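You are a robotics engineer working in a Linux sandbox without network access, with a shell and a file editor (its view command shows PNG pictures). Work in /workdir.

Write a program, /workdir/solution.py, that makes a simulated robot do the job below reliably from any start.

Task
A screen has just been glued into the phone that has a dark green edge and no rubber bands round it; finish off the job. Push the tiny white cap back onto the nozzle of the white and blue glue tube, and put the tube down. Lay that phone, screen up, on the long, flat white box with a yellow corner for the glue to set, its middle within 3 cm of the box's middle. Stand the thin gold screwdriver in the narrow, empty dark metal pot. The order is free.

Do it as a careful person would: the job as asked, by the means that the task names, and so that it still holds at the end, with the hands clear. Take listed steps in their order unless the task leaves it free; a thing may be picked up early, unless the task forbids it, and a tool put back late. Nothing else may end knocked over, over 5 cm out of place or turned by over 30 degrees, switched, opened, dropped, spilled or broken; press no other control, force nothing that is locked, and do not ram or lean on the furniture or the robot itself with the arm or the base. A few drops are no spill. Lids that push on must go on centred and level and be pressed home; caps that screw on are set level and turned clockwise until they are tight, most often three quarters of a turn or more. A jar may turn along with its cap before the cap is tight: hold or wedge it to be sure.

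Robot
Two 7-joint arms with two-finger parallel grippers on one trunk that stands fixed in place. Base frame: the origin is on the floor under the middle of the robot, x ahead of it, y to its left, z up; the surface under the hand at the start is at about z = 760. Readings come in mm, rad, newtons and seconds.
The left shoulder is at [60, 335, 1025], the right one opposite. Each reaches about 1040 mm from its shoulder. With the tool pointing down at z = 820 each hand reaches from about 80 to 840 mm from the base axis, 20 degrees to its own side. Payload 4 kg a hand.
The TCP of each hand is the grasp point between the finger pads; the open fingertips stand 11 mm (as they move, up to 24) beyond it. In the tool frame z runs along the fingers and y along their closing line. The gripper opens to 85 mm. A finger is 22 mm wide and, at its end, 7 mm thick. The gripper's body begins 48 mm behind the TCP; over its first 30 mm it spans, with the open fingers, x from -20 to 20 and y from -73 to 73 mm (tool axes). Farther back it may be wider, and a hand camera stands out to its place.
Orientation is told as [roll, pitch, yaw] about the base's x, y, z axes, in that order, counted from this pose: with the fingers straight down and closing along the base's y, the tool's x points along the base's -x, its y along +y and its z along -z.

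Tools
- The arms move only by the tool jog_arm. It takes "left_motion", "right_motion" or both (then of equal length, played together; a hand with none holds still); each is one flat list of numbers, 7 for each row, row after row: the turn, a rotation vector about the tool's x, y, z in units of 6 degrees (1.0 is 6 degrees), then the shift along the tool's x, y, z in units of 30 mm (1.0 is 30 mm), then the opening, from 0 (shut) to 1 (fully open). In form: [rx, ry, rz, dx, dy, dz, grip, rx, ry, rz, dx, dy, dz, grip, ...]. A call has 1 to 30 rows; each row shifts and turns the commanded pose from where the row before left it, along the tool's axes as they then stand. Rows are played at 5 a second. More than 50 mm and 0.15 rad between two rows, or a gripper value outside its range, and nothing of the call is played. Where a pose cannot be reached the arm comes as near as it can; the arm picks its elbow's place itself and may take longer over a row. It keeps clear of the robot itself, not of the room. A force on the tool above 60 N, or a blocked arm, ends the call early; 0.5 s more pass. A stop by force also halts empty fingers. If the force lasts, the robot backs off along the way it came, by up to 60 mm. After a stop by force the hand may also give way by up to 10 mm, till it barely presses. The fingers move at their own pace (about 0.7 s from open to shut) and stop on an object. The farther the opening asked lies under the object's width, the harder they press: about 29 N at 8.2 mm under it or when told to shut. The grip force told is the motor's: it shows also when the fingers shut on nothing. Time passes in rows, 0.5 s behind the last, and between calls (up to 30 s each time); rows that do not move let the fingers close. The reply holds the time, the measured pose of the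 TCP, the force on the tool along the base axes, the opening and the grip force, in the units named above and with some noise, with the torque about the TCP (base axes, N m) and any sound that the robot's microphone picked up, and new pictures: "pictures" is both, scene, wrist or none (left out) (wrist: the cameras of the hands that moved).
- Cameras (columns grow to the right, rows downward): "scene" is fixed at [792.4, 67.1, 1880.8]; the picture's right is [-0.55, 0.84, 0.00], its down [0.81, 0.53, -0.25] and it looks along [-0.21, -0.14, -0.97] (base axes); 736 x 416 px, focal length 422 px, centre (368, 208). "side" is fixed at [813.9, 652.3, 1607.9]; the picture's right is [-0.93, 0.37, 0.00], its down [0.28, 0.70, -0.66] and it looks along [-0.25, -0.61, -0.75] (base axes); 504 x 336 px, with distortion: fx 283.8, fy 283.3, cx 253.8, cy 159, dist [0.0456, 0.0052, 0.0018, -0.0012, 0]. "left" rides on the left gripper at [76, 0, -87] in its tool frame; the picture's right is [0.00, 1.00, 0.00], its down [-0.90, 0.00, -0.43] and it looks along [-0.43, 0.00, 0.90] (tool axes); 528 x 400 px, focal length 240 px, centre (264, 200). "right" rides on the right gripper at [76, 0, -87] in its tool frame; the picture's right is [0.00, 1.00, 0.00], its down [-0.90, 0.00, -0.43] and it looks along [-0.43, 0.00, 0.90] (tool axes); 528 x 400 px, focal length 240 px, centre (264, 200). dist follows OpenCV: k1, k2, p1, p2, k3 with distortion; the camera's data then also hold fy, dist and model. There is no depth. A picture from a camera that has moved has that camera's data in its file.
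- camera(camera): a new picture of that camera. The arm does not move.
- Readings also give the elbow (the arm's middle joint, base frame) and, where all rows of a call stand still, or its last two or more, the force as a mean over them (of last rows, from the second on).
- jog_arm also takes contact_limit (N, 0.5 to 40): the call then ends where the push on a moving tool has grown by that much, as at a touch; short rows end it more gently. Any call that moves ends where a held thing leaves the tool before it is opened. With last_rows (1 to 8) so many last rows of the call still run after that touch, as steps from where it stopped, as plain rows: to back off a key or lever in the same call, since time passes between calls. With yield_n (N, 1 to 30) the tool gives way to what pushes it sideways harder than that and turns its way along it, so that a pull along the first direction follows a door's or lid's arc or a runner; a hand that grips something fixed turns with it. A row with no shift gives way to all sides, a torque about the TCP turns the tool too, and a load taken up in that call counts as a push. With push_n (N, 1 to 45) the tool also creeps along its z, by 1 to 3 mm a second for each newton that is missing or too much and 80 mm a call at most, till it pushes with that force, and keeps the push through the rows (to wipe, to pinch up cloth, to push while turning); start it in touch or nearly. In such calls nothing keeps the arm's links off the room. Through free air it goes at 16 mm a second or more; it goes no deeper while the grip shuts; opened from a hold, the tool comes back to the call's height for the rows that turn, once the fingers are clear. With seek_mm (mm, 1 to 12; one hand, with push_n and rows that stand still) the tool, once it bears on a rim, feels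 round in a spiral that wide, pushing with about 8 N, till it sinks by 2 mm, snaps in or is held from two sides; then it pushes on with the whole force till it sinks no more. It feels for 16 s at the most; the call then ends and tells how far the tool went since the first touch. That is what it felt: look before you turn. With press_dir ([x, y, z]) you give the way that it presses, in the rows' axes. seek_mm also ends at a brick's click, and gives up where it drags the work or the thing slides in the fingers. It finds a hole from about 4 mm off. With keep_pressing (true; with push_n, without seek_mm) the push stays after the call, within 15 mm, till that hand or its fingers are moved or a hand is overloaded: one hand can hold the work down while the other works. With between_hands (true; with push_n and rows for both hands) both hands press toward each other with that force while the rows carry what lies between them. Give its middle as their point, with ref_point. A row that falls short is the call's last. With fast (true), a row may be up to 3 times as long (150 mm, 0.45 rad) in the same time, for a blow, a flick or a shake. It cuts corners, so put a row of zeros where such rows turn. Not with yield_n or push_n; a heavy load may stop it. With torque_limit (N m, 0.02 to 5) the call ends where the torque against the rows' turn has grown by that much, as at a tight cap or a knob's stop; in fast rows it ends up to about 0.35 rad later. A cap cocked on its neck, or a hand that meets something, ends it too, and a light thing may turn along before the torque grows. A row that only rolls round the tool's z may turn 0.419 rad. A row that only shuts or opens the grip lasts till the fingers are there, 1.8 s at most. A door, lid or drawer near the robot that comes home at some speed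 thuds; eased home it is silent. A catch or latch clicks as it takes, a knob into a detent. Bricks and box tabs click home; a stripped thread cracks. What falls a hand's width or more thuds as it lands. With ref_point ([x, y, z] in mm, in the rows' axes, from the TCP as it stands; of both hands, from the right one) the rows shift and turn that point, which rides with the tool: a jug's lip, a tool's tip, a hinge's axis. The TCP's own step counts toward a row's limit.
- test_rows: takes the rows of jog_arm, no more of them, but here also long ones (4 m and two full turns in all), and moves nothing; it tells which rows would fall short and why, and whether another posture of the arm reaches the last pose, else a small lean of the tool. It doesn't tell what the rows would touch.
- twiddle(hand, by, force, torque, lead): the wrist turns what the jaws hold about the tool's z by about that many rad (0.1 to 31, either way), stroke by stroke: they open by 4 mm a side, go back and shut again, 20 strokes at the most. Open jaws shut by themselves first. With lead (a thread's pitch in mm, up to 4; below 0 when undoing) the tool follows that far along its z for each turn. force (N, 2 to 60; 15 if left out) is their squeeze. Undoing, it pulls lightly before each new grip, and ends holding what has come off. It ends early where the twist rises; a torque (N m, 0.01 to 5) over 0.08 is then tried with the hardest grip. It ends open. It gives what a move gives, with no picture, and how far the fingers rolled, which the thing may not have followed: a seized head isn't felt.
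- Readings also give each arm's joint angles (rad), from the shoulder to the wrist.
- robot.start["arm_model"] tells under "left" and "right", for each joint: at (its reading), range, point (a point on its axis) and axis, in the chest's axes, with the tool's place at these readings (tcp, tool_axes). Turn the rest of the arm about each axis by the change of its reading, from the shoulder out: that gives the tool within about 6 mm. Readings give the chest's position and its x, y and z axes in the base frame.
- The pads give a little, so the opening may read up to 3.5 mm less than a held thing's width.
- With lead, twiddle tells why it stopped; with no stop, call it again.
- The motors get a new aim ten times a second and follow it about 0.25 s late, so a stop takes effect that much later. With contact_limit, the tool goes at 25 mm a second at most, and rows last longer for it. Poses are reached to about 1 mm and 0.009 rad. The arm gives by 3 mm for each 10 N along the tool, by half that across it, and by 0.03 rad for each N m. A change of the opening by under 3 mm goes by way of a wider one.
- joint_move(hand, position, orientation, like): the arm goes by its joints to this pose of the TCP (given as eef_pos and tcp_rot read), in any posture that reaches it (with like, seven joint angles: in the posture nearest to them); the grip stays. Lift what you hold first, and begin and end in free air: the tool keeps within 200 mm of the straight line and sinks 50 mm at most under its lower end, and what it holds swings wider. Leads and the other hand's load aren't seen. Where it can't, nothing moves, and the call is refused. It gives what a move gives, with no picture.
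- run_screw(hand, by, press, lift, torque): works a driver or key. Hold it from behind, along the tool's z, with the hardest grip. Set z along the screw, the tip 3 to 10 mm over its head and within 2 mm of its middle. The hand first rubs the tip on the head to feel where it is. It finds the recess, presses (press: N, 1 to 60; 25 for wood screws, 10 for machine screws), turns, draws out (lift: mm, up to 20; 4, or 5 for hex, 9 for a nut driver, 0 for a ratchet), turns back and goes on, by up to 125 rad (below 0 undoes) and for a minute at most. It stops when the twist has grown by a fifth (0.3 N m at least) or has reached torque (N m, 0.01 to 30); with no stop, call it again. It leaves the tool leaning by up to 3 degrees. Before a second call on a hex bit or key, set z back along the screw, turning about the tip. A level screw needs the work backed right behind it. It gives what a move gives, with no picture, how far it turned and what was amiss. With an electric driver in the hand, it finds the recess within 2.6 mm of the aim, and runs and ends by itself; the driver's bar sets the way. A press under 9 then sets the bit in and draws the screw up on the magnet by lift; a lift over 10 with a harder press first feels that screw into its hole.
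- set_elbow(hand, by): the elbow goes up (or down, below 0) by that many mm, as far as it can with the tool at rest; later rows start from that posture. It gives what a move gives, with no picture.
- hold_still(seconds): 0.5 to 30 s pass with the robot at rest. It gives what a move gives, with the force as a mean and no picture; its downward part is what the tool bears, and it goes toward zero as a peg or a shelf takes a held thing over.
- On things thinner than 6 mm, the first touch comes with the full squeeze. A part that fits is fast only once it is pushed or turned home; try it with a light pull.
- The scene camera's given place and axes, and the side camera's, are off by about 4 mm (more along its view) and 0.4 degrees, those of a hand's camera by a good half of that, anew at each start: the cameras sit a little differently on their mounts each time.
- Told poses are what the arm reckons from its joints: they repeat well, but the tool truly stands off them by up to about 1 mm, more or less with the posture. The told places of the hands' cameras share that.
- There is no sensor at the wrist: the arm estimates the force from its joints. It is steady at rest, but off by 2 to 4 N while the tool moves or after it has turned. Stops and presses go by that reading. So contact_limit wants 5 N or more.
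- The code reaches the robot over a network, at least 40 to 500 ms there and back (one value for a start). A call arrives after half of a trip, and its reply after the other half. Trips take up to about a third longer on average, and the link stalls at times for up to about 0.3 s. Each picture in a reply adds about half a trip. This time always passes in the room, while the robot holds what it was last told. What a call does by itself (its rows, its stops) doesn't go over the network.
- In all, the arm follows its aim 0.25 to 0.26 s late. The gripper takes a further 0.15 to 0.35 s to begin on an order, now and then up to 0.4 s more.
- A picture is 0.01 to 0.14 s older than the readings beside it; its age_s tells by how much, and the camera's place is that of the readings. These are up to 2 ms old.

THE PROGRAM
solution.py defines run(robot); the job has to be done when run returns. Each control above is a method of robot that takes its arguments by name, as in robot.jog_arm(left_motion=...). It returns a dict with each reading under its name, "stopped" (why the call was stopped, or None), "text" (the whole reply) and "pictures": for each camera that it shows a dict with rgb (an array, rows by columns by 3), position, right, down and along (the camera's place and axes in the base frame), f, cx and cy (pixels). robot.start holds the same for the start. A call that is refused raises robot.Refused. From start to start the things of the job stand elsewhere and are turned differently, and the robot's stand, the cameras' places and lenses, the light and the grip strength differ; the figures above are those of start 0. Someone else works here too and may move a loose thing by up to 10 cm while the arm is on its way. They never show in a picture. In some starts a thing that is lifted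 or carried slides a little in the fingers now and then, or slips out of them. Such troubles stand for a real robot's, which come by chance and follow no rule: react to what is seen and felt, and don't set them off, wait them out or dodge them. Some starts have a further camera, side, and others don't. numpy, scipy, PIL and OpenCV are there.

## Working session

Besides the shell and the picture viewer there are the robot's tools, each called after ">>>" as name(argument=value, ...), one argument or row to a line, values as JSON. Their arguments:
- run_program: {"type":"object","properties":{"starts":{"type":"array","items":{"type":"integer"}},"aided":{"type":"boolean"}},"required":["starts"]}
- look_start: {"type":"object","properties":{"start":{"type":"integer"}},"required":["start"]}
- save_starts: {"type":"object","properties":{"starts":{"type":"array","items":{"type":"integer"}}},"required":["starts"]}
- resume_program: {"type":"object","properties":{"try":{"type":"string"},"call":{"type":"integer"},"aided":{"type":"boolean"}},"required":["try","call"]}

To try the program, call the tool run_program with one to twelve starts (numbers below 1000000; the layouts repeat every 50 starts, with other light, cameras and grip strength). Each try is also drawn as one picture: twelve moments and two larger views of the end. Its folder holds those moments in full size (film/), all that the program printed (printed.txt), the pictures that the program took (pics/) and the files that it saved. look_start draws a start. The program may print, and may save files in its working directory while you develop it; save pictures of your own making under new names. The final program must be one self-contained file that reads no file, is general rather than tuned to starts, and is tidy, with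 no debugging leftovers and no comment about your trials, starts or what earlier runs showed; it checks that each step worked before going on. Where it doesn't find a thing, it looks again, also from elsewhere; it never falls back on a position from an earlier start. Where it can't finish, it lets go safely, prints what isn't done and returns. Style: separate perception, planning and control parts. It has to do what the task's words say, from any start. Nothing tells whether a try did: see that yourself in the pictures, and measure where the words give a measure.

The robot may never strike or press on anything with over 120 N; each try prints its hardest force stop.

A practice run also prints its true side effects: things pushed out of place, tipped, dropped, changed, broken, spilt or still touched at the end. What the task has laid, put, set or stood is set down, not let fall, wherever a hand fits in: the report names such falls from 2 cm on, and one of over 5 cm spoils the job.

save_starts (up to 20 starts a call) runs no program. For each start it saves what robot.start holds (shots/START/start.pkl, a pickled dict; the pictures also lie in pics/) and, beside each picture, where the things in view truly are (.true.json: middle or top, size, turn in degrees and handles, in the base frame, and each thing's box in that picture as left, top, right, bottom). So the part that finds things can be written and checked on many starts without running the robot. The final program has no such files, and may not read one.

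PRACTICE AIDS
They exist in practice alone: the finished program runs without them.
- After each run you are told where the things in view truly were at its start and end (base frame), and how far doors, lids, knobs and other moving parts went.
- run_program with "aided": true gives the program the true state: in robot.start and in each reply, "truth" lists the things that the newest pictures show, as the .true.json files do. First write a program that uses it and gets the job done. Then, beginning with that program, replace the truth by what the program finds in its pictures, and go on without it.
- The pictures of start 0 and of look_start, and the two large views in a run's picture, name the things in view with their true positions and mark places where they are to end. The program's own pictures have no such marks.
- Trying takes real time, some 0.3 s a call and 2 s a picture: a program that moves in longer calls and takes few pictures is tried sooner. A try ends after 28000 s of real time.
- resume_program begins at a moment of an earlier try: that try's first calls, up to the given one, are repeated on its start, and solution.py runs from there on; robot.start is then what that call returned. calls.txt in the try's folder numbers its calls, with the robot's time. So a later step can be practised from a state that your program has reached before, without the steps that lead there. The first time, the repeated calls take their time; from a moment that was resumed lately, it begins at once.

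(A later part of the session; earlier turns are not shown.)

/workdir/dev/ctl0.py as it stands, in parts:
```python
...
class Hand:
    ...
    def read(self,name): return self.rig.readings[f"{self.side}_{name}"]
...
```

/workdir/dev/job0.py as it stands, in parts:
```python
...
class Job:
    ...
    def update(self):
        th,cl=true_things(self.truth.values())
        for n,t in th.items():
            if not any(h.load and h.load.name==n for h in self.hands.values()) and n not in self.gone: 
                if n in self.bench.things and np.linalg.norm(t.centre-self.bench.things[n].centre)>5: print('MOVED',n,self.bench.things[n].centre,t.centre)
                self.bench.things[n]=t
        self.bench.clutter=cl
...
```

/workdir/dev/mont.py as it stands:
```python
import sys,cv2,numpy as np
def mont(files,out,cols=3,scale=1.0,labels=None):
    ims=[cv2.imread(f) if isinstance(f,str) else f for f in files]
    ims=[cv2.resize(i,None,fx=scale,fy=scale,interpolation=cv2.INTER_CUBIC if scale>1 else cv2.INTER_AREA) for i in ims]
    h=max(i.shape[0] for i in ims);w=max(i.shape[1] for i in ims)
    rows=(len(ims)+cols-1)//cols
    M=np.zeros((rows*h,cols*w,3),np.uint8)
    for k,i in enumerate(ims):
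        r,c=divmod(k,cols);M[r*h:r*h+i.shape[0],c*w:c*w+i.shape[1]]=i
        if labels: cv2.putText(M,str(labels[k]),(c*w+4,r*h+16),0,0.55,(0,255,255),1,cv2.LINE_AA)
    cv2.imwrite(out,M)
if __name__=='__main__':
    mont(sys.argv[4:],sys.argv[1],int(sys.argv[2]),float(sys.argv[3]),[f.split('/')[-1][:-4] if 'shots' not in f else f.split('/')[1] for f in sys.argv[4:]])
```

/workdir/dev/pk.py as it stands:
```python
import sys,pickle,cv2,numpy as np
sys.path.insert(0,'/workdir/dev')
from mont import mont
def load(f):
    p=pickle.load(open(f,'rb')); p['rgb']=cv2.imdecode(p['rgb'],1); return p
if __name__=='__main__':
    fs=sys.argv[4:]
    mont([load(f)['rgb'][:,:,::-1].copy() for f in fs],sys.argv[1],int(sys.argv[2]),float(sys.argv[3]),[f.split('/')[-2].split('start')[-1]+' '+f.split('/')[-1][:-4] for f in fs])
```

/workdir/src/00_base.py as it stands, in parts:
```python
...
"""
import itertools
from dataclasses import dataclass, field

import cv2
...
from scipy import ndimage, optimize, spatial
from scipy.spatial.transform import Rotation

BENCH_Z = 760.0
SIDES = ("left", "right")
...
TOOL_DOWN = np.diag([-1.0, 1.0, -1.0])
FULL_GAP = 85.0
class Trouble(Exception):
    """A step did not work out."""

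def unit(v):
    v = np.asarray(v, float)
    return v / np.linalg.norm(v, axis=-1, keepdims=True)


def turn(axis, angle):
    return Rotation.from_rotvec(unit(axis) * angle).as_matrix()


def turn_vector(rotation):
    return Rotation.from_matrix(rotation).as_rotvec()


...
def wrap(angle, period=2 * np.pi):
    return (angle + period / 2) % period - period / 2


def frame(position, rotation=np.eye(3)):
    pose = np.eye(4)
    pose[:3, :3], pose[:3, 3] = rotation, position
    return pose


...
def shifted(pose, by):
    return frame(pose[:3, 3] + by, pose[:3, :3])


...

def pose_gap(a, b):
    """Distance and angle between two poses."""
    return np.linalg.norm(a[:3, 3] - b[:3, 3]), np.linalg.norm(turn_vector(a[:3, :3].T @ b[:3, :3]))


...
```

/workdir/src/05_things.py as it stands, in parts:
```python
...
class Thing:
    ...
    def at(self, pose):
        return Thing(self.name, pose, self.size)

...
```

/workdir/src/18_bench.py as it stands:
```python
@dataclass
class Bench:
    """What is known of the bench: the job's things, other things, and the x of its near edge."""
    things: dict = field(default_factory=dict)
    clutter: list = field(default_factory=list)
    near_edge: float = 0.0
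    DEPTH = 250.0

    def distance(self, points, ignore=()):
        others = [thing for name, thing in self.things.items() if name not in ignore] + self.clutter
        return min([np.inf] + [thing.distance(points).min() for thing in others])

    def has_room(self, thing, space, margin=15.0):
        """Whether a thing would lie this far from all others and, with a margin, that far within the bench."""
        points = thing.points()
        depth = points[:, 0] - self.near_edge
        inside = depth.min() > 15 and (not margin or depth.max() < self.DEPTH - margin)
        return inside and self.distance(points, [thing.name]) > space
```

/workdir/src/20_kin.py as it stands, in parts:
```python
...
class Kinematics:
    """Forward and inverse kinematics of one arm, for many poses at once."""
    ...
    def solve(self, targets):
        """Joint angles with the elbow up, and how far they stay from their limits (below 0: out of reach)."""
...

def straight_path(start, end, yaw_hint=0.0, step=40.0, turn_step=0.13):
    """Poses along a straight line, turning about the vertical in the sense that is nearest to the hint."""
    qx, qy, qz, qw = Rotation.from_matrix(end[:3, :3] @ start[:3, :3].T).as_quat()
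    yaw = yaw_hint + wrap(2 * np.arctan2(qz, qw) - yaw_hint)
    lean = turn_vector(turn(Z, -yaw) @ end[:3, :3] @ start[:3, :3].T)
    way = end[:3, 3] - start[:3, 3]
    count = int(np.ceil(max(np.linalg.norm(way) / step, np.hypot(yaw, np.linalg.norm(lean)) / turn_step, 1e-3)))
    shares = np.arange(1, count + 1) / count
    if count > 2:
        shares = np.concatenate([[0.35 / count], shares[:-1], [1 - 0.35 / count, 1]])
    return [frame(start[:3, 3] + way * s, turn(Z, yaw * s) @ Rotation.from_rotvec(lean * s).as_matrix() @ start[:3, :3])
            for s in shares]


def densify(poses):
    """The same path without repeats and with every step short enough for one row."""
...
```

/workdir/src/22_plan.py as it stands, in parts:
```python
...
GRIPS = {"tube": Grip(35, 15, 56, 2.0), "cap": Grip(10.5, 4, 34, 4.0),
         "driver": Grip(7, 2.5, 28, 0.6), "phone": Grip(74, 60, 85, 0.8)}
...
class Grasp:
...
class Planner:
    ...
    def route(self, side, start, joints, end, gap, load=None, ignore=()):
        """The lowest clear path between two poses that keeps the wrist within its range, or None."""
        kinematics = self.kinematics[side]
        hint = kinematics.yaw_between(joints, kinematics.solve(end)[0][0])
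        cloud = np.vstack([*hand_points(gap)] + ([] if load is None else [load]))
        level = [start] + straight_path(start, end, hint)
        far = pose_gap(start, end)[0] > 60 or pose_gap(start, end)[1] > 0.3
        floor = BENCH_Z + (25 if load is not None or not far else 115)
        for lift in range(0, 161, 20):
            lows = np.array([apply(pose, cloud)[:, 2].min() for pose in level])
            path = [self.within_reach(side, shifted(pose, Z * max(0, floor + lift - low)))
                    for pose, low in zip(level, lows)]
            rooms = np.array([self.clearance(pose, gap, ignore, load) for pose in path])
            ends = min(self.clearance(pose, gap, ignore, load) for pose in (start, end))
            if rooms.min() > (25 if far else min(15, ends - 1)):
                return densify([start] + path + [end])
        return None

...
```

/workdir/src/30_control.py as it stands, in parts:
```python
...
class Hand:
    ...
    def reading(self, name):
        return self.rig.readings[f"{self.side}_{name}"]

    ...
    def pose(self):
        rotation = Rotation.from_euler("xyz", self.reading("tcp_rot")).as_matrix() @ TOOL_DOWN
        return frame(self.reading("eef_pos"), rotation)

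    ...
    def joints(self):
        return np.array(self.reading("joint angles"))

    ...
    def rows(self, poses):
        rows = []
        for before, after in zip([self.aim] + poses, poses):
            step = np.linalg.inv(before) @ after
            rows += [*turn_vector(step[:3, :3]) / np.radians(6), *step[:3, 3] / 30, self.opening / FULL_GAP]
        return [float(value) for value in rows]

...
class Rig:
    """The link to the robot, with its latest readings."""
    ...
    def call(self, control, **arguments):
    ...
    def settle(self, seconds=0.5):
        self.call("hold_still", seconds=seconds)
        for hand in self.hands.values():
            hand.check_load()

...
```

View /workdir/runs/010_start5/film.png

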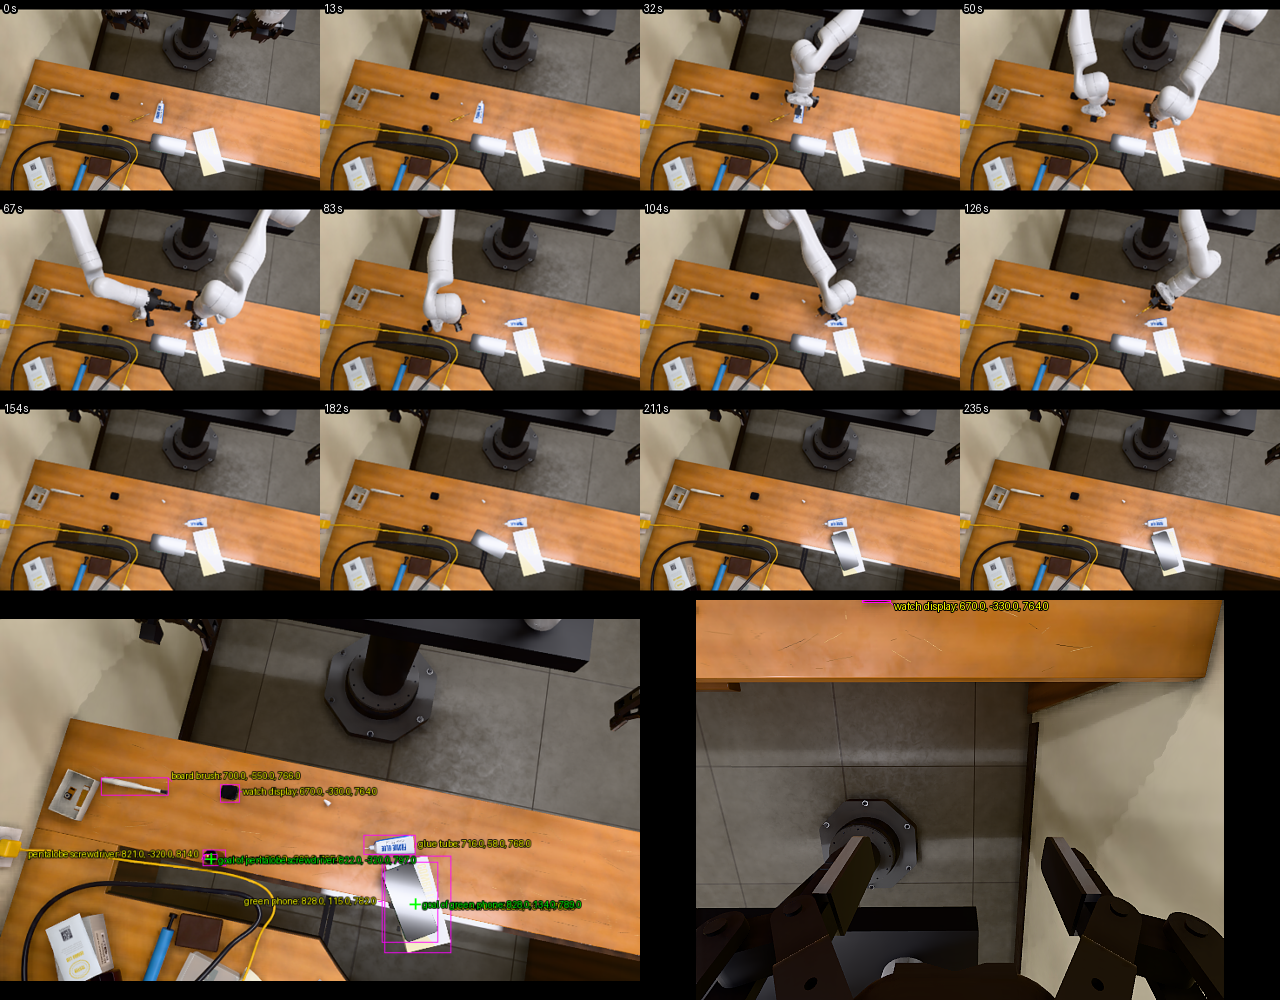

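```bash
cd /workdir && sed -n '62,73p' runs/010_start5/printed.txt | cut -c1-330; python3 dev/pk.py dev/m1.png 3 1 runs/010_start5/*push*.pkl runs/010_start5/0[45]*.pkl runs/010_start5/*trouble*.pkl
```

```text
    OFF [-1.4 -0.6 -0.3] 0.005
  140 r jog_ [ 809.6 -298.6  854.9] gap 8.4 F [0.2, -0.2, 5.4] q [ 0.4  1.2 -0.   0.8  1.2  1.2  1.2] (array([-0., -1., -0.]), 35.0, 90)
left 4.6013923053427295
  144 r jog_ [ 809.7 -298.6  855. ] gap 28.1 F [0.9, -0.2, 0.4] q [ 0.4  1.2 -0.   0.8  1.2  1.2  1.1] 
    OFF [-0.6  0.4  4.6] 0.009
  147 r jog_ [ 794.1 -271.2  893.3] gap 28.1 F [0.7, -2.3, -2.7] q [ 0.4  1.2 -0.   0.9  1.1  1.3  1.2] 
    OFF [-1.1  1.5  0.6] 0.005
  149 r jog_ [ 793.6 -272.3  931.6] gap 28.1 F [-0.2, -0.1, -0.9] q [ 0.4  1.1 -0.   0.8  1.1  1.3  1.2] 
    OFF [-1.6  0.4 -1.1] 0.009
  154 r jog_ [ 438.6 -429.3  999.6] gap 85.2 F [1.5, 2.5, -2.1] q [-0.5  0.1 -0.2  1.9 -0.1  0.9  0.3] 
    OFF [-1.4  0.7 -0.4] 0.004
PUSH phone [-5.20000000e+01 -1.15463195e-14 -0.00000000e+00] [812.70119735 -36.85331439 764.        ] -105.27517207098546
```

View /workdir/dev/m1.png

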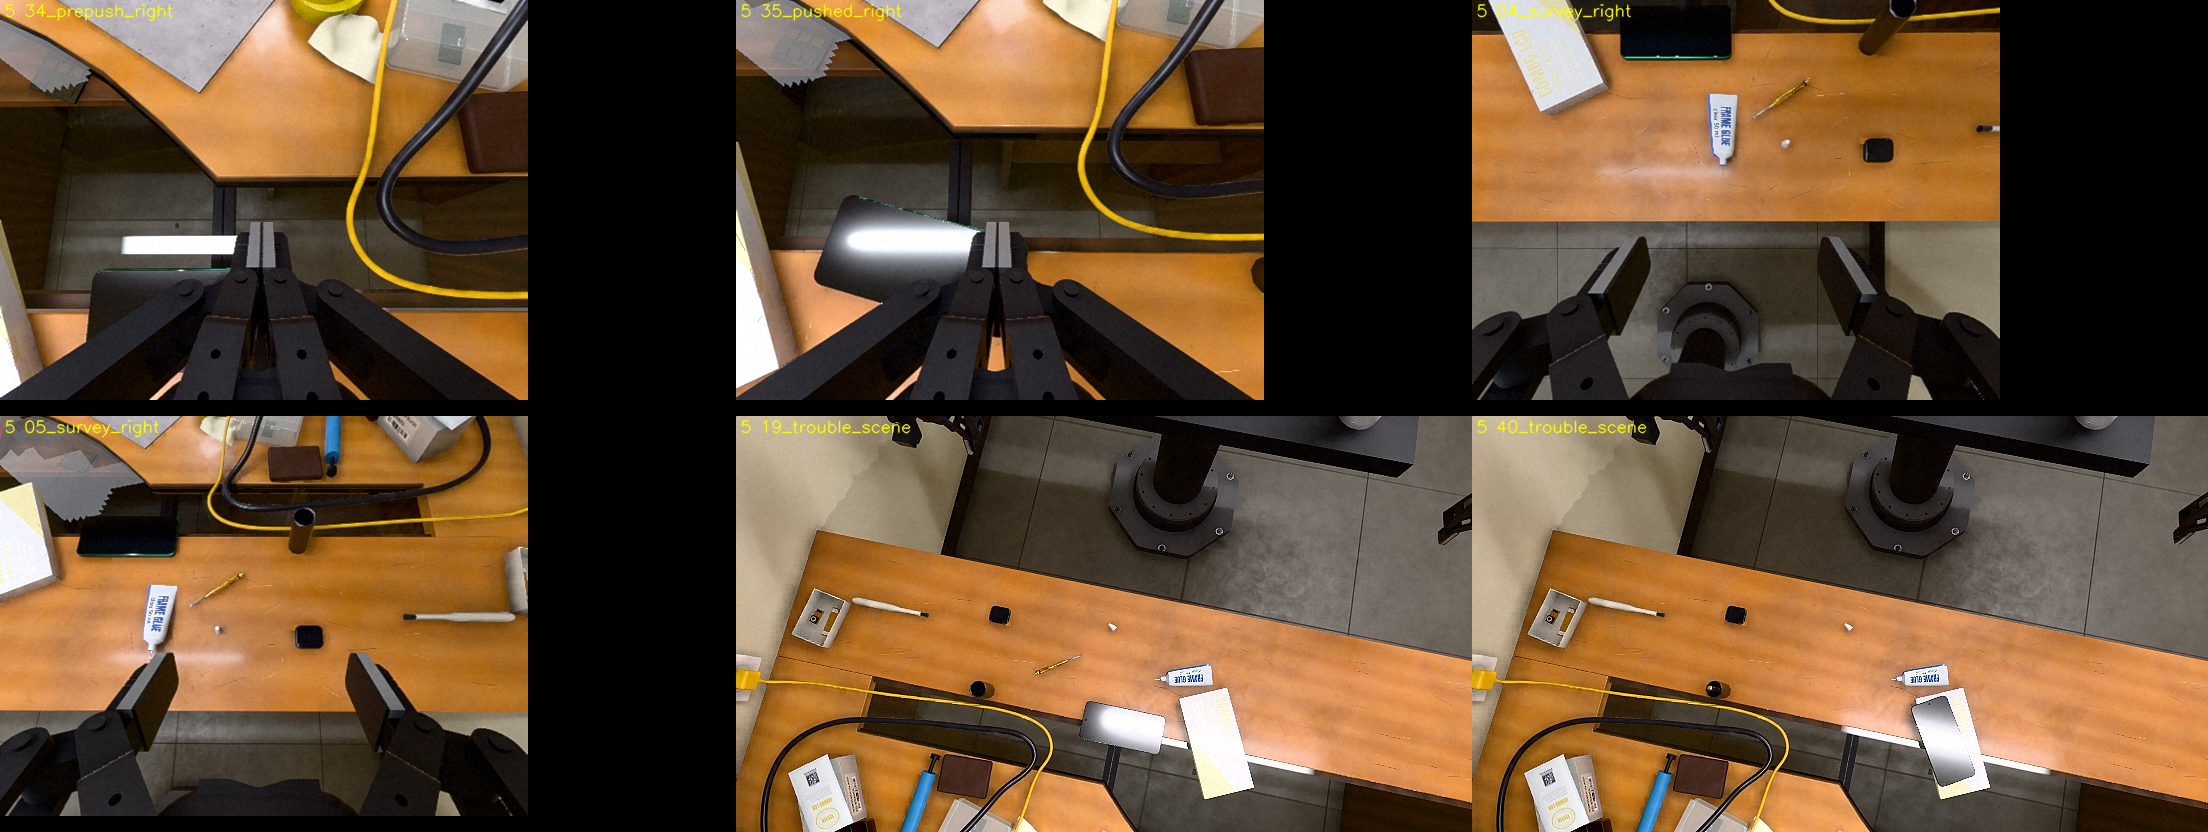

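```bash
cd /workdir && sed -n '96,116p' runs/010_start5/calls.txt | cut -c1-250
cat > dev/e5.py <<'E'
def run(robot):
    rig=Rig(robot); h=rig.hands['right']; h.opening=0
    def show(t): print(t,round(rig.readings['time_s'],1),h.pose[:3,3].round(1),h.reading('wrist_force'),h.joints.round(3),h.reading('elbow'))
    show('start')
    for k in range(2): rig.settle(); show('hold')
    def raw(d,**o):
        r=rig.call('jog_arm',pictures='none',right_motion=h.rows(straight_path(h.aim,shifted(h.aim,d),step=o.pop('step',40))),**o); h.aim=shifted(h.aim,d); show(f'move {d} {r["stopped"]}')
    raw(-Z*40)
    for k in range(3): rig.settle(); show('hold')
    raw(Z*40)
    for k in range(2): rig.settle(); show('hold')
    raw(-Z*40,step=12)
    for k in range(2): rig.settle(); show('hold')
    raw(Z*0.1); raw(Z*40,step=12)
E
cat src/00_base.py src/05_things.py src/18_bench.py src/20_kin.py src/22_plan.py src/30_control.py dev/e5.py > solution.py
```

```text
96 162.8 s jog_arm
97 164.0 s hold_still
98 166.7 s jog_arm
99 167.9 s hold_still
100 171.2 s jog_arm
101 172.4 s hold_still
102 173.3 s jog_arm
103 174.5 s hold_still
104 175.6 s jog_arm
105 176.8 s hold_still
106 177.0 s camera
107 181.2 s jog_arm
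108 182.4 s hold_still
109 187.3 s jog_arm
110 187.5 s camera
111 188.7 s jog_arm
112 188.9 s camera
113 191.1 s jog_arm
114 193.3 s jog_arm
115 193.5 s camera
116 195.3 s jog_arm
```

>>> resume_program(
  try="010_start5",
  call=95,
)

```text
start 5: the program ran to its end; ended at 178 s after 14 calls; force stops 0; side effects: glue tube was pushed out of place; picture: runs/011_start5/film.png
truly, at the start (base frame, mm): glue tube middle [699.0, -111.0, 768.0], turned -90.0 degrees; green phone middle [837.0, -45.0, 764.0], turned -90.0 degrees; screen box middle [828.0, 134.0, 769.0], turned 25.0 degrees; pentalobe screwdriver middle [743.0, -194.0, 764.0], turned -56.0 degrees; steel pot middle [822.0, -320.0, 795.0], turned -125.0 degrees; watch display middle [670.0, -330.0, 764.0], turned -90.0 degrees; glue cap middle [680.0, -200.0, 769.0], turned -90.0 degrees
truly, at the end (base frame, mm): glue tube middle [716.0, 58.0, 768.0], turned 16.0 degrees; green phone middle [837.0, -45.0, 764.0], turned -90.0 degrees; screen box middle [828.0, 134.0, 769.0], turned 25.0 degrees; pentalobe screwdriver middle [821.0, -320.0, 814.0], turned 36.0 degrees; steel pot middle [822.0, -320.0, 795.0], turned -125.0 degrees; used tissue middle [1076.0, -185.0, 766.0], its own corners [[1077.0, -142.0, 765.0], [1037.0, -203.0, 760.0], [1084.0, -223.0, 773.0], [1112.0, -173.0, 777.0]], 93% lying open; glue cap middle [648.0, -105.0, 765.0], turned 148.0 degrees; phone pouch middle [987.0, -320.0, 767.0], turned -87.0 degrees; flux tin lid middle [1139.0, -156.0, 793.0], turned -90.0 degrees; flux tin lid middle [1135.0, -162.0, 776.0], turned -90.0 degrees; flux tin middle [1139.0, -156.0, 784.0], turned -90.0 degrees; charging port board middle [1074.0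, -275.0, 766.0], turned -14.0 degrees; flux tin middle [1135.0, -162.0, 767.0], turned -90.0 degrees; chip card middle [1105.0, -279.0, 801.0], turned -20.0 degrees; soldering iron cord middle [1016.0, -366.0, 794.0]; solder sucker plunger middle [968.0, -384.0, 772.0], slid to -0.0 (shut 0.0, open 24.0)
truly, parts that move: solder sucker plunger slides from 0 (shut) to 24 (open) mm: -0 at the start, -0 to -0 on the way, -0 at the end
start 160.8 [884.7 -99.4 847.6] [2.1, 3.7, -2.0] [ 0.353  1.162  0.042  0.698  0.239  0.717 -0.489] [424.0, -202.0, 1192.1]
hold 162.1 [884.7 -99.4 847.6] [2.5, 3.7, -2.3] [ 0.353  1.162  0.042  0.698  0.239  0.717 -0.489] [424.0, -202.0, 1192.1]
hold 163.3 [884.7 -99.4 847.6] [2.6, 3.9, -2.0] [ 0.353  1.162  0.042  0.698  0.239  0.717 -0.489] [424.0, -202.0, 1192.1]
move [ -0.  -0. -40.] None 164.3 [887.  -98.2 815.8] [2.1, 2.9, -1.1] [ 0.358  1.201  0.056  0.721  0.243  0.649 -0.51 ] [429.9, -197.7, 1176.1]
hold 165.5 [884.8 -99.4 807.8] [4.1, 3.6, -1.3] [ 0.358  1.21   0.058  0.723  0.243  0.648 -0.511] [431.0, -197.1, 1173.1]
hold 166.7 [884.8 -99.4 807.7] [4.2, 3.4, -1.8] [ 0.358  1.21   0.058  0.723  0.243  0.648 -0.511] [431.0, -197.1, 1173.1]
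hold 167.9 [884.8 -99.3 807.7] [4.0, 2.8, -1.4] [ 0.358  1.21   0.058  0.723  0.243  0.648 -0.511] [431.0, -197.1, 1173.1]
move [ 0.  0. 40.] None 168.8 [884.2 -99.4 846.7] [2.8, 2.5, -3.2] [ 0.353  1.164  0.044  0.696  0.236  0.721 -0.485] [425.0, -200.9, 1191.0]
hold 170.0 [884.6 -98.9 847.6] [2.3, 2.6, -1.4] [ 0.354  1.162  0.045  0.698  0.236  0.717 -0.487] [424.0, -200.8, 1191.1]
hold 171.2 [884.6 -98.9 847.6] [1.9, 2.8, -1.5] [ 0.354  1.162  0.045  0.698  0.236  0.717 -0.487] [424.0, -200.8, 1191.1]
move [ -0.  -0. -40.] None 173.1 [884.8 -99.4 807.4] [2.2, 3.6, -1.1] [ 0.358  1.21   0.061  0.724  0.239  0.646 -0.51 ] [431.2, -197.0, 1172.8]
hold 174.3 [884.7 -99.4 807.6] [2.6, 3.3, -1.7] [ 0.358  1.21   0.061  0.724  0.239  0.646 -0.51 ] [431.2, -197.0, 1172.8]
hold 175.5 [884.7 -99.4 807.5] [2.3, 2.8, -1.8] [ 0.358  1.21   0.061  0.724  0.239  0.646 -0.51 ] [431.2, -197.0, 1172.8]
move [0.  0.  0.1] None 176.4 [884.7 -99.4 807.5] [2.1, 3.2, -1.6] [ 0.358  1.21   0.061  0.724  0.239  0.646 -0.51 ] [431.2, -197.0, 1172.8]
move [ 0.  0. 40.] None 178.3 [884.8 -99.  848.3] [1.9, 2.5, -4.2] [ 0.354  1.162  0.049  0.696  0.23   0.719 -0.485] [424.1, -201.0, 1191.9]
```

```bash
cd /workdir && grep -h -o "stopped in.*" runs/010_start*/printed.txt | sed 's/row [0-9]*//' | sort | uniq -c | cut -c1-400; r=runs/010_start1; python3 dev/pk.py dev/m1.png 4 0.9 $r/*capped* $r/*puttube* $r/*hoverdriver* $r/*lowdriver* $r/*helddriver* $r/*overpot* $r/*rimpot* $r/*inpot* $r/*stood* $r/*hoverphone* $r/*lowphone* $r/*heldphone* $r/*overphone* $r/*putphone* $r/44*
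```

```text
      1 stopped in  (left hand): the force on the tool changed by as much as was asked; the commanded pose now lies on the row's line, as far along as the tool got
      5 stopped in  (right hand): the force on the tool changed by as much as was asked; the commanded pose now lies on the row's line, as far along as the tool got
      2 stopped in  (right hand): the held thing left the tool; the commanded pose is now the measured one
```

View /workdir/dev/m1.png

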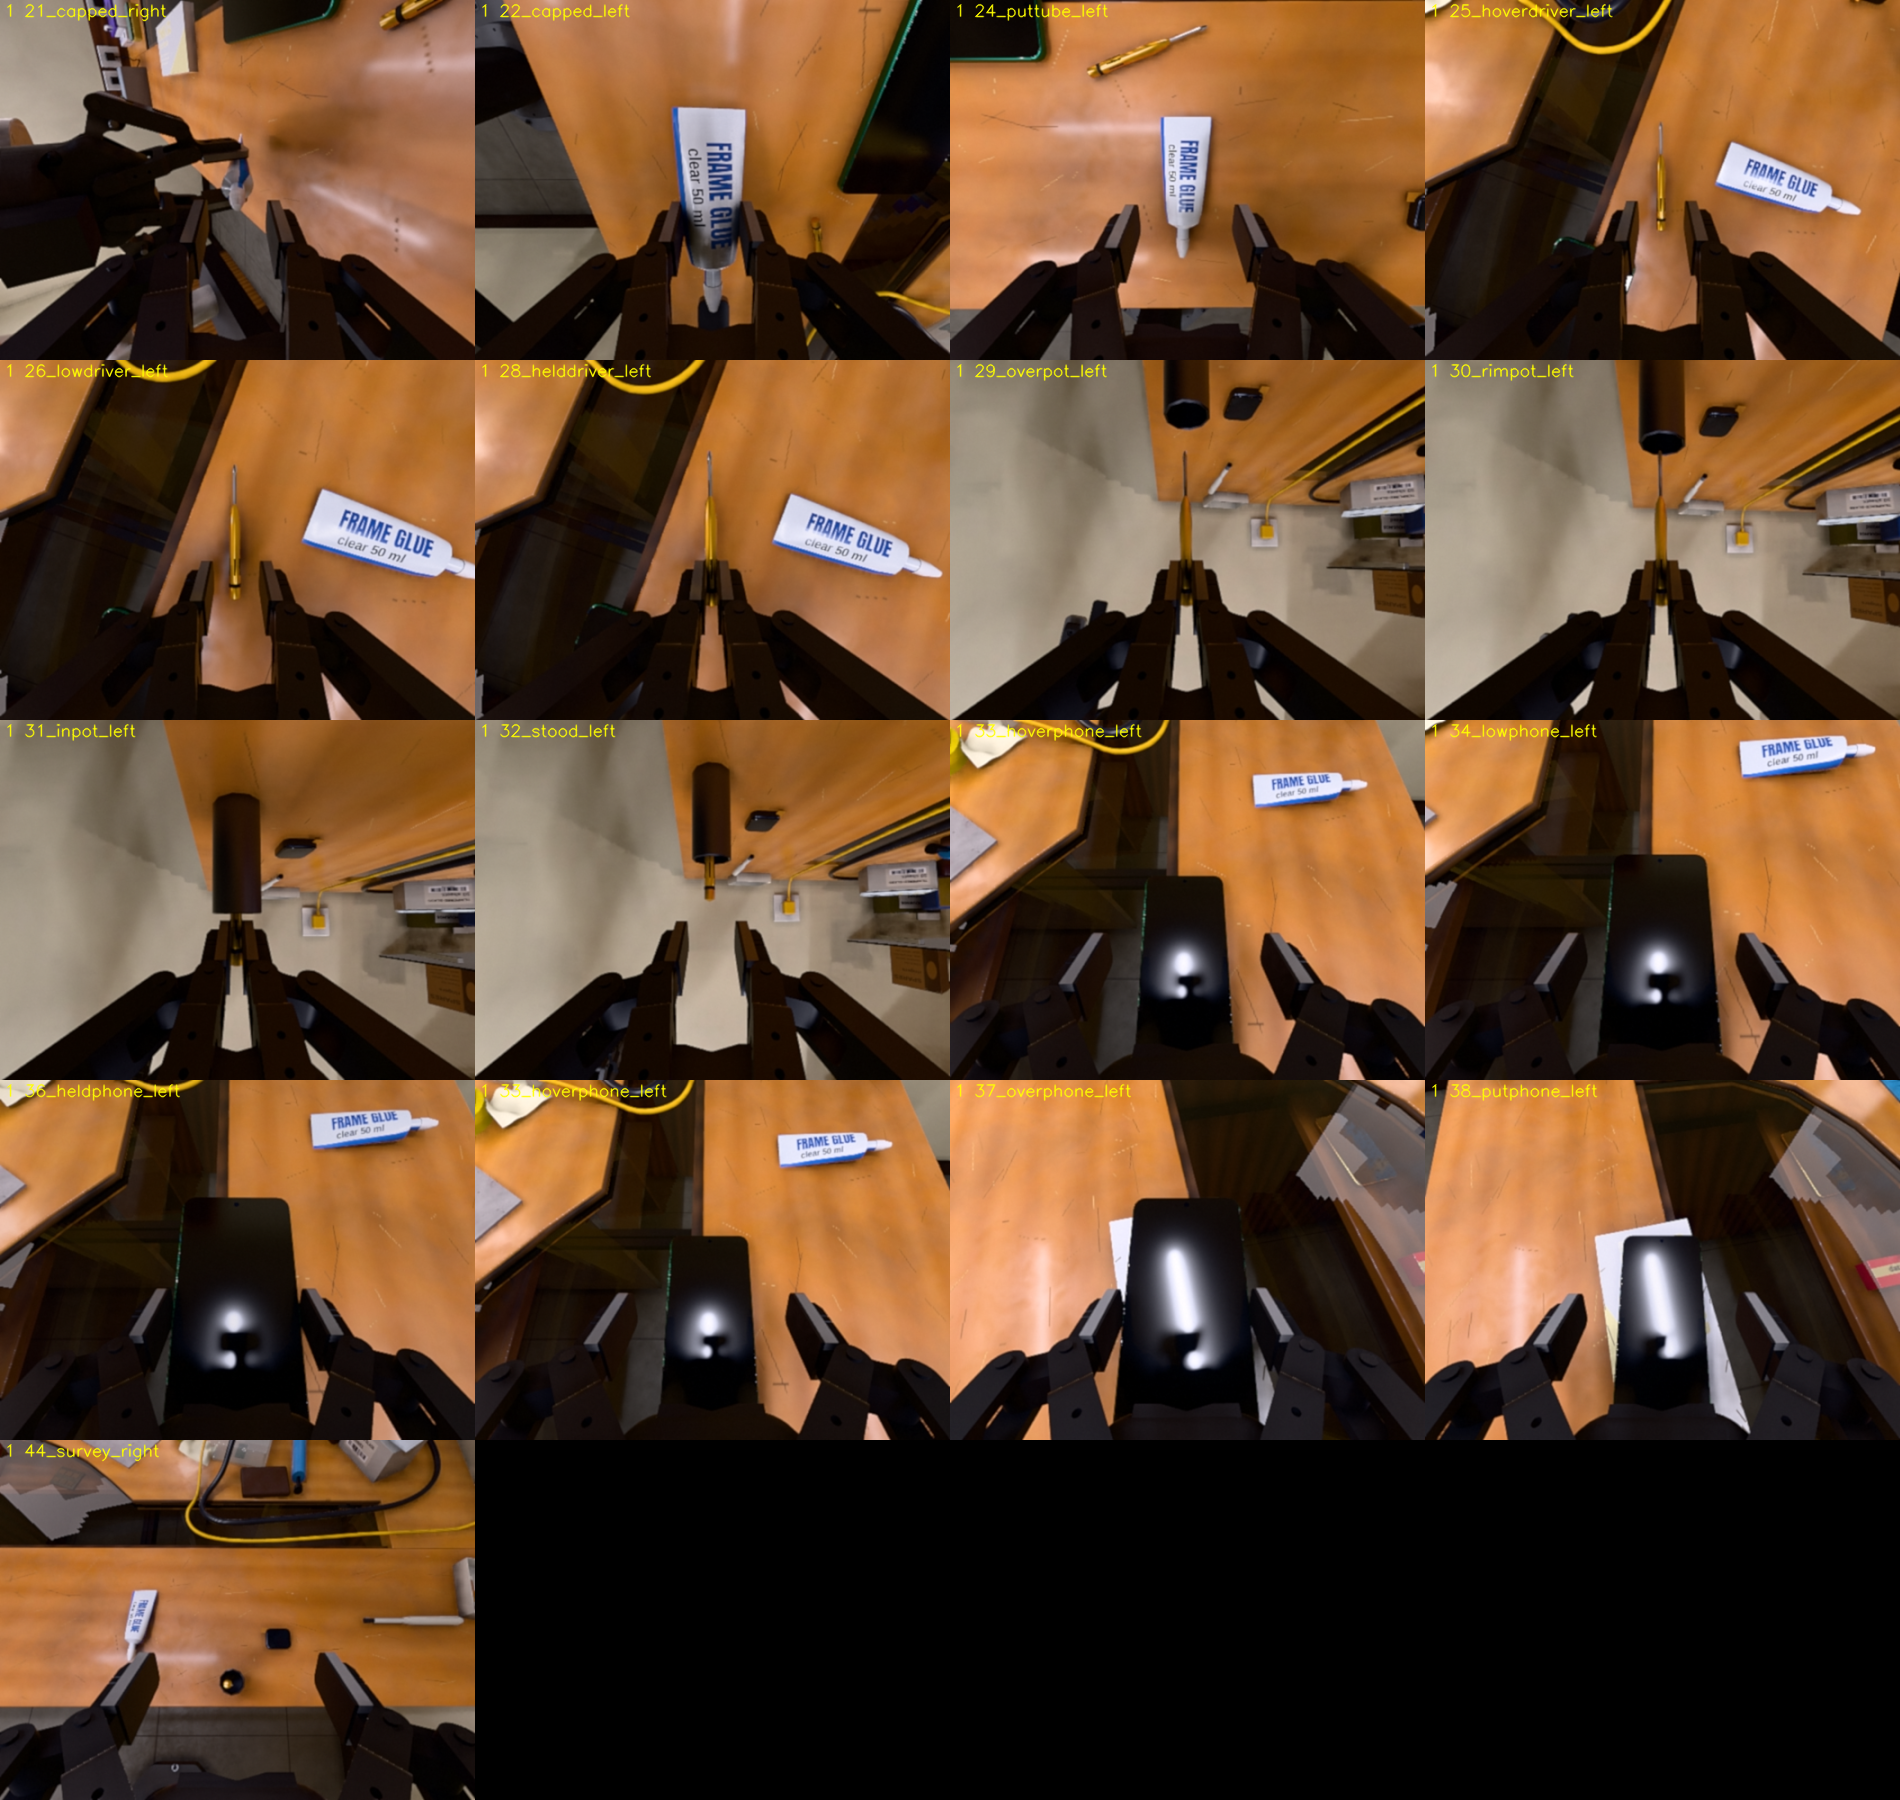

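```bash
cd /workdir && python3 - <<'E'
s=open('src/20_kin.py').read()
i=s.index('def straight_path')
s=s[:i]+'''def straight_path(start, end, yaw_hint=0.0):
    """Poses along a straight line, turning about the vertical in the sense that is nearest to the hint."""
    _, _, qz, qw = Rotation.from_matrix(end[:3, :3] @ start[:3, :3].T).as_quat()
    yaw = yaw_hint + wrap(2 * np.arctan2(qz, qw) - yaw_hint)
    lean = turn_vector(turn(Z, -yaw) @ end[:3, :3] @ start[:3, :3].T)
    way = end[:3, 3] - start[:3, 3]
    count = 1 + int(max(np.linalg.norm(way) / 30, np.hypot(yaw, np.linalg.norm(lean)) / 0.13))
    return [frame(start[:3, 3] + way * s, turn(Z, yaw * s) @ Rotation.from_rotvec(lean * s).as_matrix() @ start[:3, :3])
            for s in np.linspace(0, 1, count + 1)]


def timed(path, step):
    """The path as runs of up to 30 rows, each of which speeds up and slows down gently."""
    gaps = np.array([pose_gap(a, b) for a, b in zip(path, path[1:])])
    progress = np.concatenate([[0], np.cumsum(np.maximum(gaps[:, 0] / step, gaps[:, 1] / 0.13) + 1e-6)])
    turning = Slerp(progress, Rotation.from_matrix(np.array(path)[:, :3, :3]))
    bounds = np.linspace(0, progress[-1], 2 + int(progress[-1] / 25))
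    runs = []
    for first, last in zip(bounds, bounds[1:]):
        count = int(np.ceil(last - first + min(3, 2 * np.sqrt(last - first))))
        speeds = np.minimum(np.minimum(np.arange(count), np.arange(count)[::-1]) + 1, 4)
        stations = np.minimum(first + (last - first) * np.cumsum([*speeds, 0]) / speeds.sum(), last)
        places = np.column_stack([np.interp(stations, progress, row) for row in np.array(path)[:, :3, 3].T])
        runs.append([frame(*pose) for pose in zip(places, turning(stations).as_matrix())])
    return runs


'''
open('src/20_kin.py','w').write(s)
s=open('src/00_base.py').read()
s=s.replace("import Rotation\n","import Rotation, Slerp\n")
open('src/00_base.py','w').write(s)
s=open('src/22_plan.py').read()
s=s.replace("level = [start] + straight_path(start, end, hint)","level = straight_path(start, end, hint)")
s=s.replace("return densify([start] + path + [end])","return path + [end]")
open('src/22_plan.py','w').write(s)
E
cat > src/30_control.py <<'E'
# ======================================================================================================
# Control
# ======================================================================================================

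class Hand:
    """One arm with its gripper. It keeps track of the commanded pose, from which the robot counts its rows."""

    def __init__(self, rig, side):
        self.rig, self.side = rig, side
        self.aim = self.pose
        self.opening = FULL_GAP
        self.load = None

    def reading(self, name):
        return self.rig.readings[f"{self.side}_{name}"]

    @property
    def pose(self):
        rotation = Rotation.from_euler("xyz", self.reading("tcp_rot")).as_matrix() @ TOOL_DOWN
        return frame(self.reading("eef_pos"), rotation)

    @property
    def gap(self):
        return self.reading("finger_gap")

    @property
    def joints(self):
        return np.array(self.reading("joint angles"))

    @property
    def held(self):
        """The thing in the fingers, in the base frame."""
        return self.load.at(self.pose @ self.load.pose)

    @held.setter
    def held(self, thing):
        self.load = thing.at(np.linalg.inv(self.pose) @ thing.pose)

    @property
    def grasp(self):
        return Grasp(self.side, self.pose, self.held, 0.0)

    def is_at(self, pose, within):
        distance, angle = pose_gap(self.pose, pose)
        return distance < within and angle < within / 100

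    def play(self, poses, **options):
        """Plays one run of rows. Returns whether it went on to its end."""
        rows = []
        for before, after in zip([self.aim] + poses, poses):
            step = np.linalg.inv(before) @ after
            rows += [*turn_vector(step[:3, :3]) / np.radians(6), *step[:3, 3] / 30, self.opening / FULL_GAP]
        reply = self.rig.call("jog_arm", pictures="none", **{f"{self.side}_motion": np.array(rows).tolist()}, **options)
        if not reply["stopped"] and not self.is_at(poses[-1], 2.5):
            self.rig.call("hold_still", seconds=0.5)
        ended = not reply["stopped"] and ("contact_limit" in options or self.is_at(poses[-1], 8))
        self.aim = poses[-1] if ended else self.pose
        self.rig.check_loads()
        return ended

    def follow(self, path, step=40.0):
        """Follows a path through free air, where any standing error shows how the commanded pose really lies."""
        if not all(self.play(run) for run in timed([self.aim] + path, step)):
            return False
        self.aim = timed([self.aim, self.pose], np.inf)[0][0] if self.is_at(self.aim, 1.5) else self.pose
        return True

    def move(self, target, step=25.0):
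        for _ in range(2):
            if not self.follow([target], step):
                raise Trouble(f"the {self.side} arm was held up")
            if self.is_at(target, 1.5):
                return

    def feel(self, target, limit=8.0):
        """Moves slowly until the target is reached or something is touched. Returns whether it touched."""
        return not all(self.play(run, contact_limit=limit) for run in timed([self.aim, target], 8.0))

    def set_opening(self, gap):
        self.opening = gap
        self.play([self.aim] * 3)

    def release(self):
        opening, self.load = GRIPS[self.load.name].opening, None
        self.set_opening(opening)

    def change_posture(self, target):
        """Goes to a pose by the joints, ending with the elbow up. Returns whether there was a way."""
        angles = Rotation.from_matrix(target[:3, :3] @ TOOL_DOWN).as_euler("xyz")
        joints = self.rig.kinematics[self.side].solve(target)[0][0]
        try:
            self.rig.call("joint_move", hand=self.side, position=target[:3, 3].tolist(),
                          orientation=angles.tolist(), like=joints.tolist())
        except self.rig.robot.Refused:
            return False
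        self.aim = self.pose
        self.rig.check_loads()
        return True


class Rig:
    """The link to the robot, with its latest readings."""

    def __init__(self, robot):
        self.robot, self.readings, self.sounds = robot, dict(robot.start), []
        chest = frame(robot.start["chest position"], np.array(robot.start["chest axes"]).T)
        self.kinematics = {side: Kinematics(robot.start["arm_model"][side], chest) for side in SIDES}
        self.hands = {side: Hand(self, side) for side in SIDES}

    def call(self, control, **arguments):
        reply = getattr(self.robot, control)(**arguments)
        self.readings.update(reply)
        self.sounds += re.findall(r"\w+", str(reply.get("heard", "")))
        if reply.get("stopped"):
            for hand in self.hands.values():
                hand.aim = hand.pose
        return reply

    def check_loads(self):
        for hand in self.hands.values():
            if hand.load and hand.gap < GRIPS[hand.load.name].least:
                thing, hand.load = hand.held, None
                raise Slip(thing)

    def picture(self, camera):
        return self.call("camera", camera=camera)["pictures"][camera]


E
python3 - <<'E'
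s=open('/workdir/src/30_control.py').read()
s=s.replace("""        self.aim = timed([self.aim, self.pose], np.inf)[0][0] if self.is_at(self.aim, 1.5) else self.pose
""","""        self.aim = between(self.aim, self.pose, 0.3 if self.is_at(self.aim, 1.5) else 0.8)
""")
open('/workdir/src/30_control.py','w').write(s)
s=open('/workdir/src/00_base.py').read()
s=s.replace("import itertools\n","import itertools\nimport re\n")
s=s.replace('''def unit(v):''','''class Slip(Trouble):
    """A thing has left the fingers."""

    def __init__(self, thing):
        super().__init__(f"the {thing.name} is not in the fingers")
        self.thing = thing


def unit(v):''')
s=s.replace('''def pose_gap(a, b):''','''def between(a, b, share):
    step = Rotation.from_rotvec(share * turn_vector(a[:3, :3].T @ b[:3, :3])).as_matrix()
    return frame(a[:3, 3] + share * (b[:3, 3] - a[:3, 3]), a[:3, :3] @ step)


def pose_gap(a, b):''')
open('/workdir/src/00_base.py','w').write(s)
E
cat > /tmp/t.py <<'E'
for f in ['src/00_base.py','src/05_things.py','src/18_bench.py','src/20_kin.py']: exec(open(f).read())
for d,st in ((0,25),(1,25),(4,25),(10,25),(40,25),(40,40),(60,40),(100,40),(300,40),(990,40),(1500,40),(22,8),(60,8)):
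    r=timed([np.eye(4),frame([d,0,0])],st); print(d,st,[len(x) for x in r],np.diff([0]+[p[0,3] for x in r for p in x]).round(1)[:14])
E
python3 /tmp/t.py
```

```text
0 25 [2] [0. 0.]
1 25 [2] [1. 0.]
4 25 [2] [4. 0.]
10 25 [3] [5. 5. 0.]
40 25 [6] [ 4.4  8.9 13.3  8.9  4.4  0. ]
40 40 [5] [ 6.7 13.3 13.3  6.7  0. ]
60 40 [5] [10. 20. 20. 10.  0.]
100 40 [7] [ 8.3 16.7 25.  25.  16.7  8.3  0. ]
300 40 [12] [ 9.4 18.8 28.1 37.5 37.5 37.5 37.5 37.5 28.1 18.8  9.4  0. ]
990 40 [29] [ 9.9 19.8 29.7 39.6 39.6 39.6 39.6 39.6 39.6 39.6 39.6 39.6 39.6 39.6]
1500 40 [23, 23] [ 9.9 19.7 29.6 39.5 39.5 39.5 39.5 39.5 39.5 39.5 39.5 39.5 39.5 39.5]
22 8 [7] [1.8 3.7 5.5 5.5 3.7 1.8 0. ]
60 8 [12] [1.9 3.8 5.6 7.5 7.5 7.5 7.5 7.5 5.6 3.8 1.9 0. ]
```

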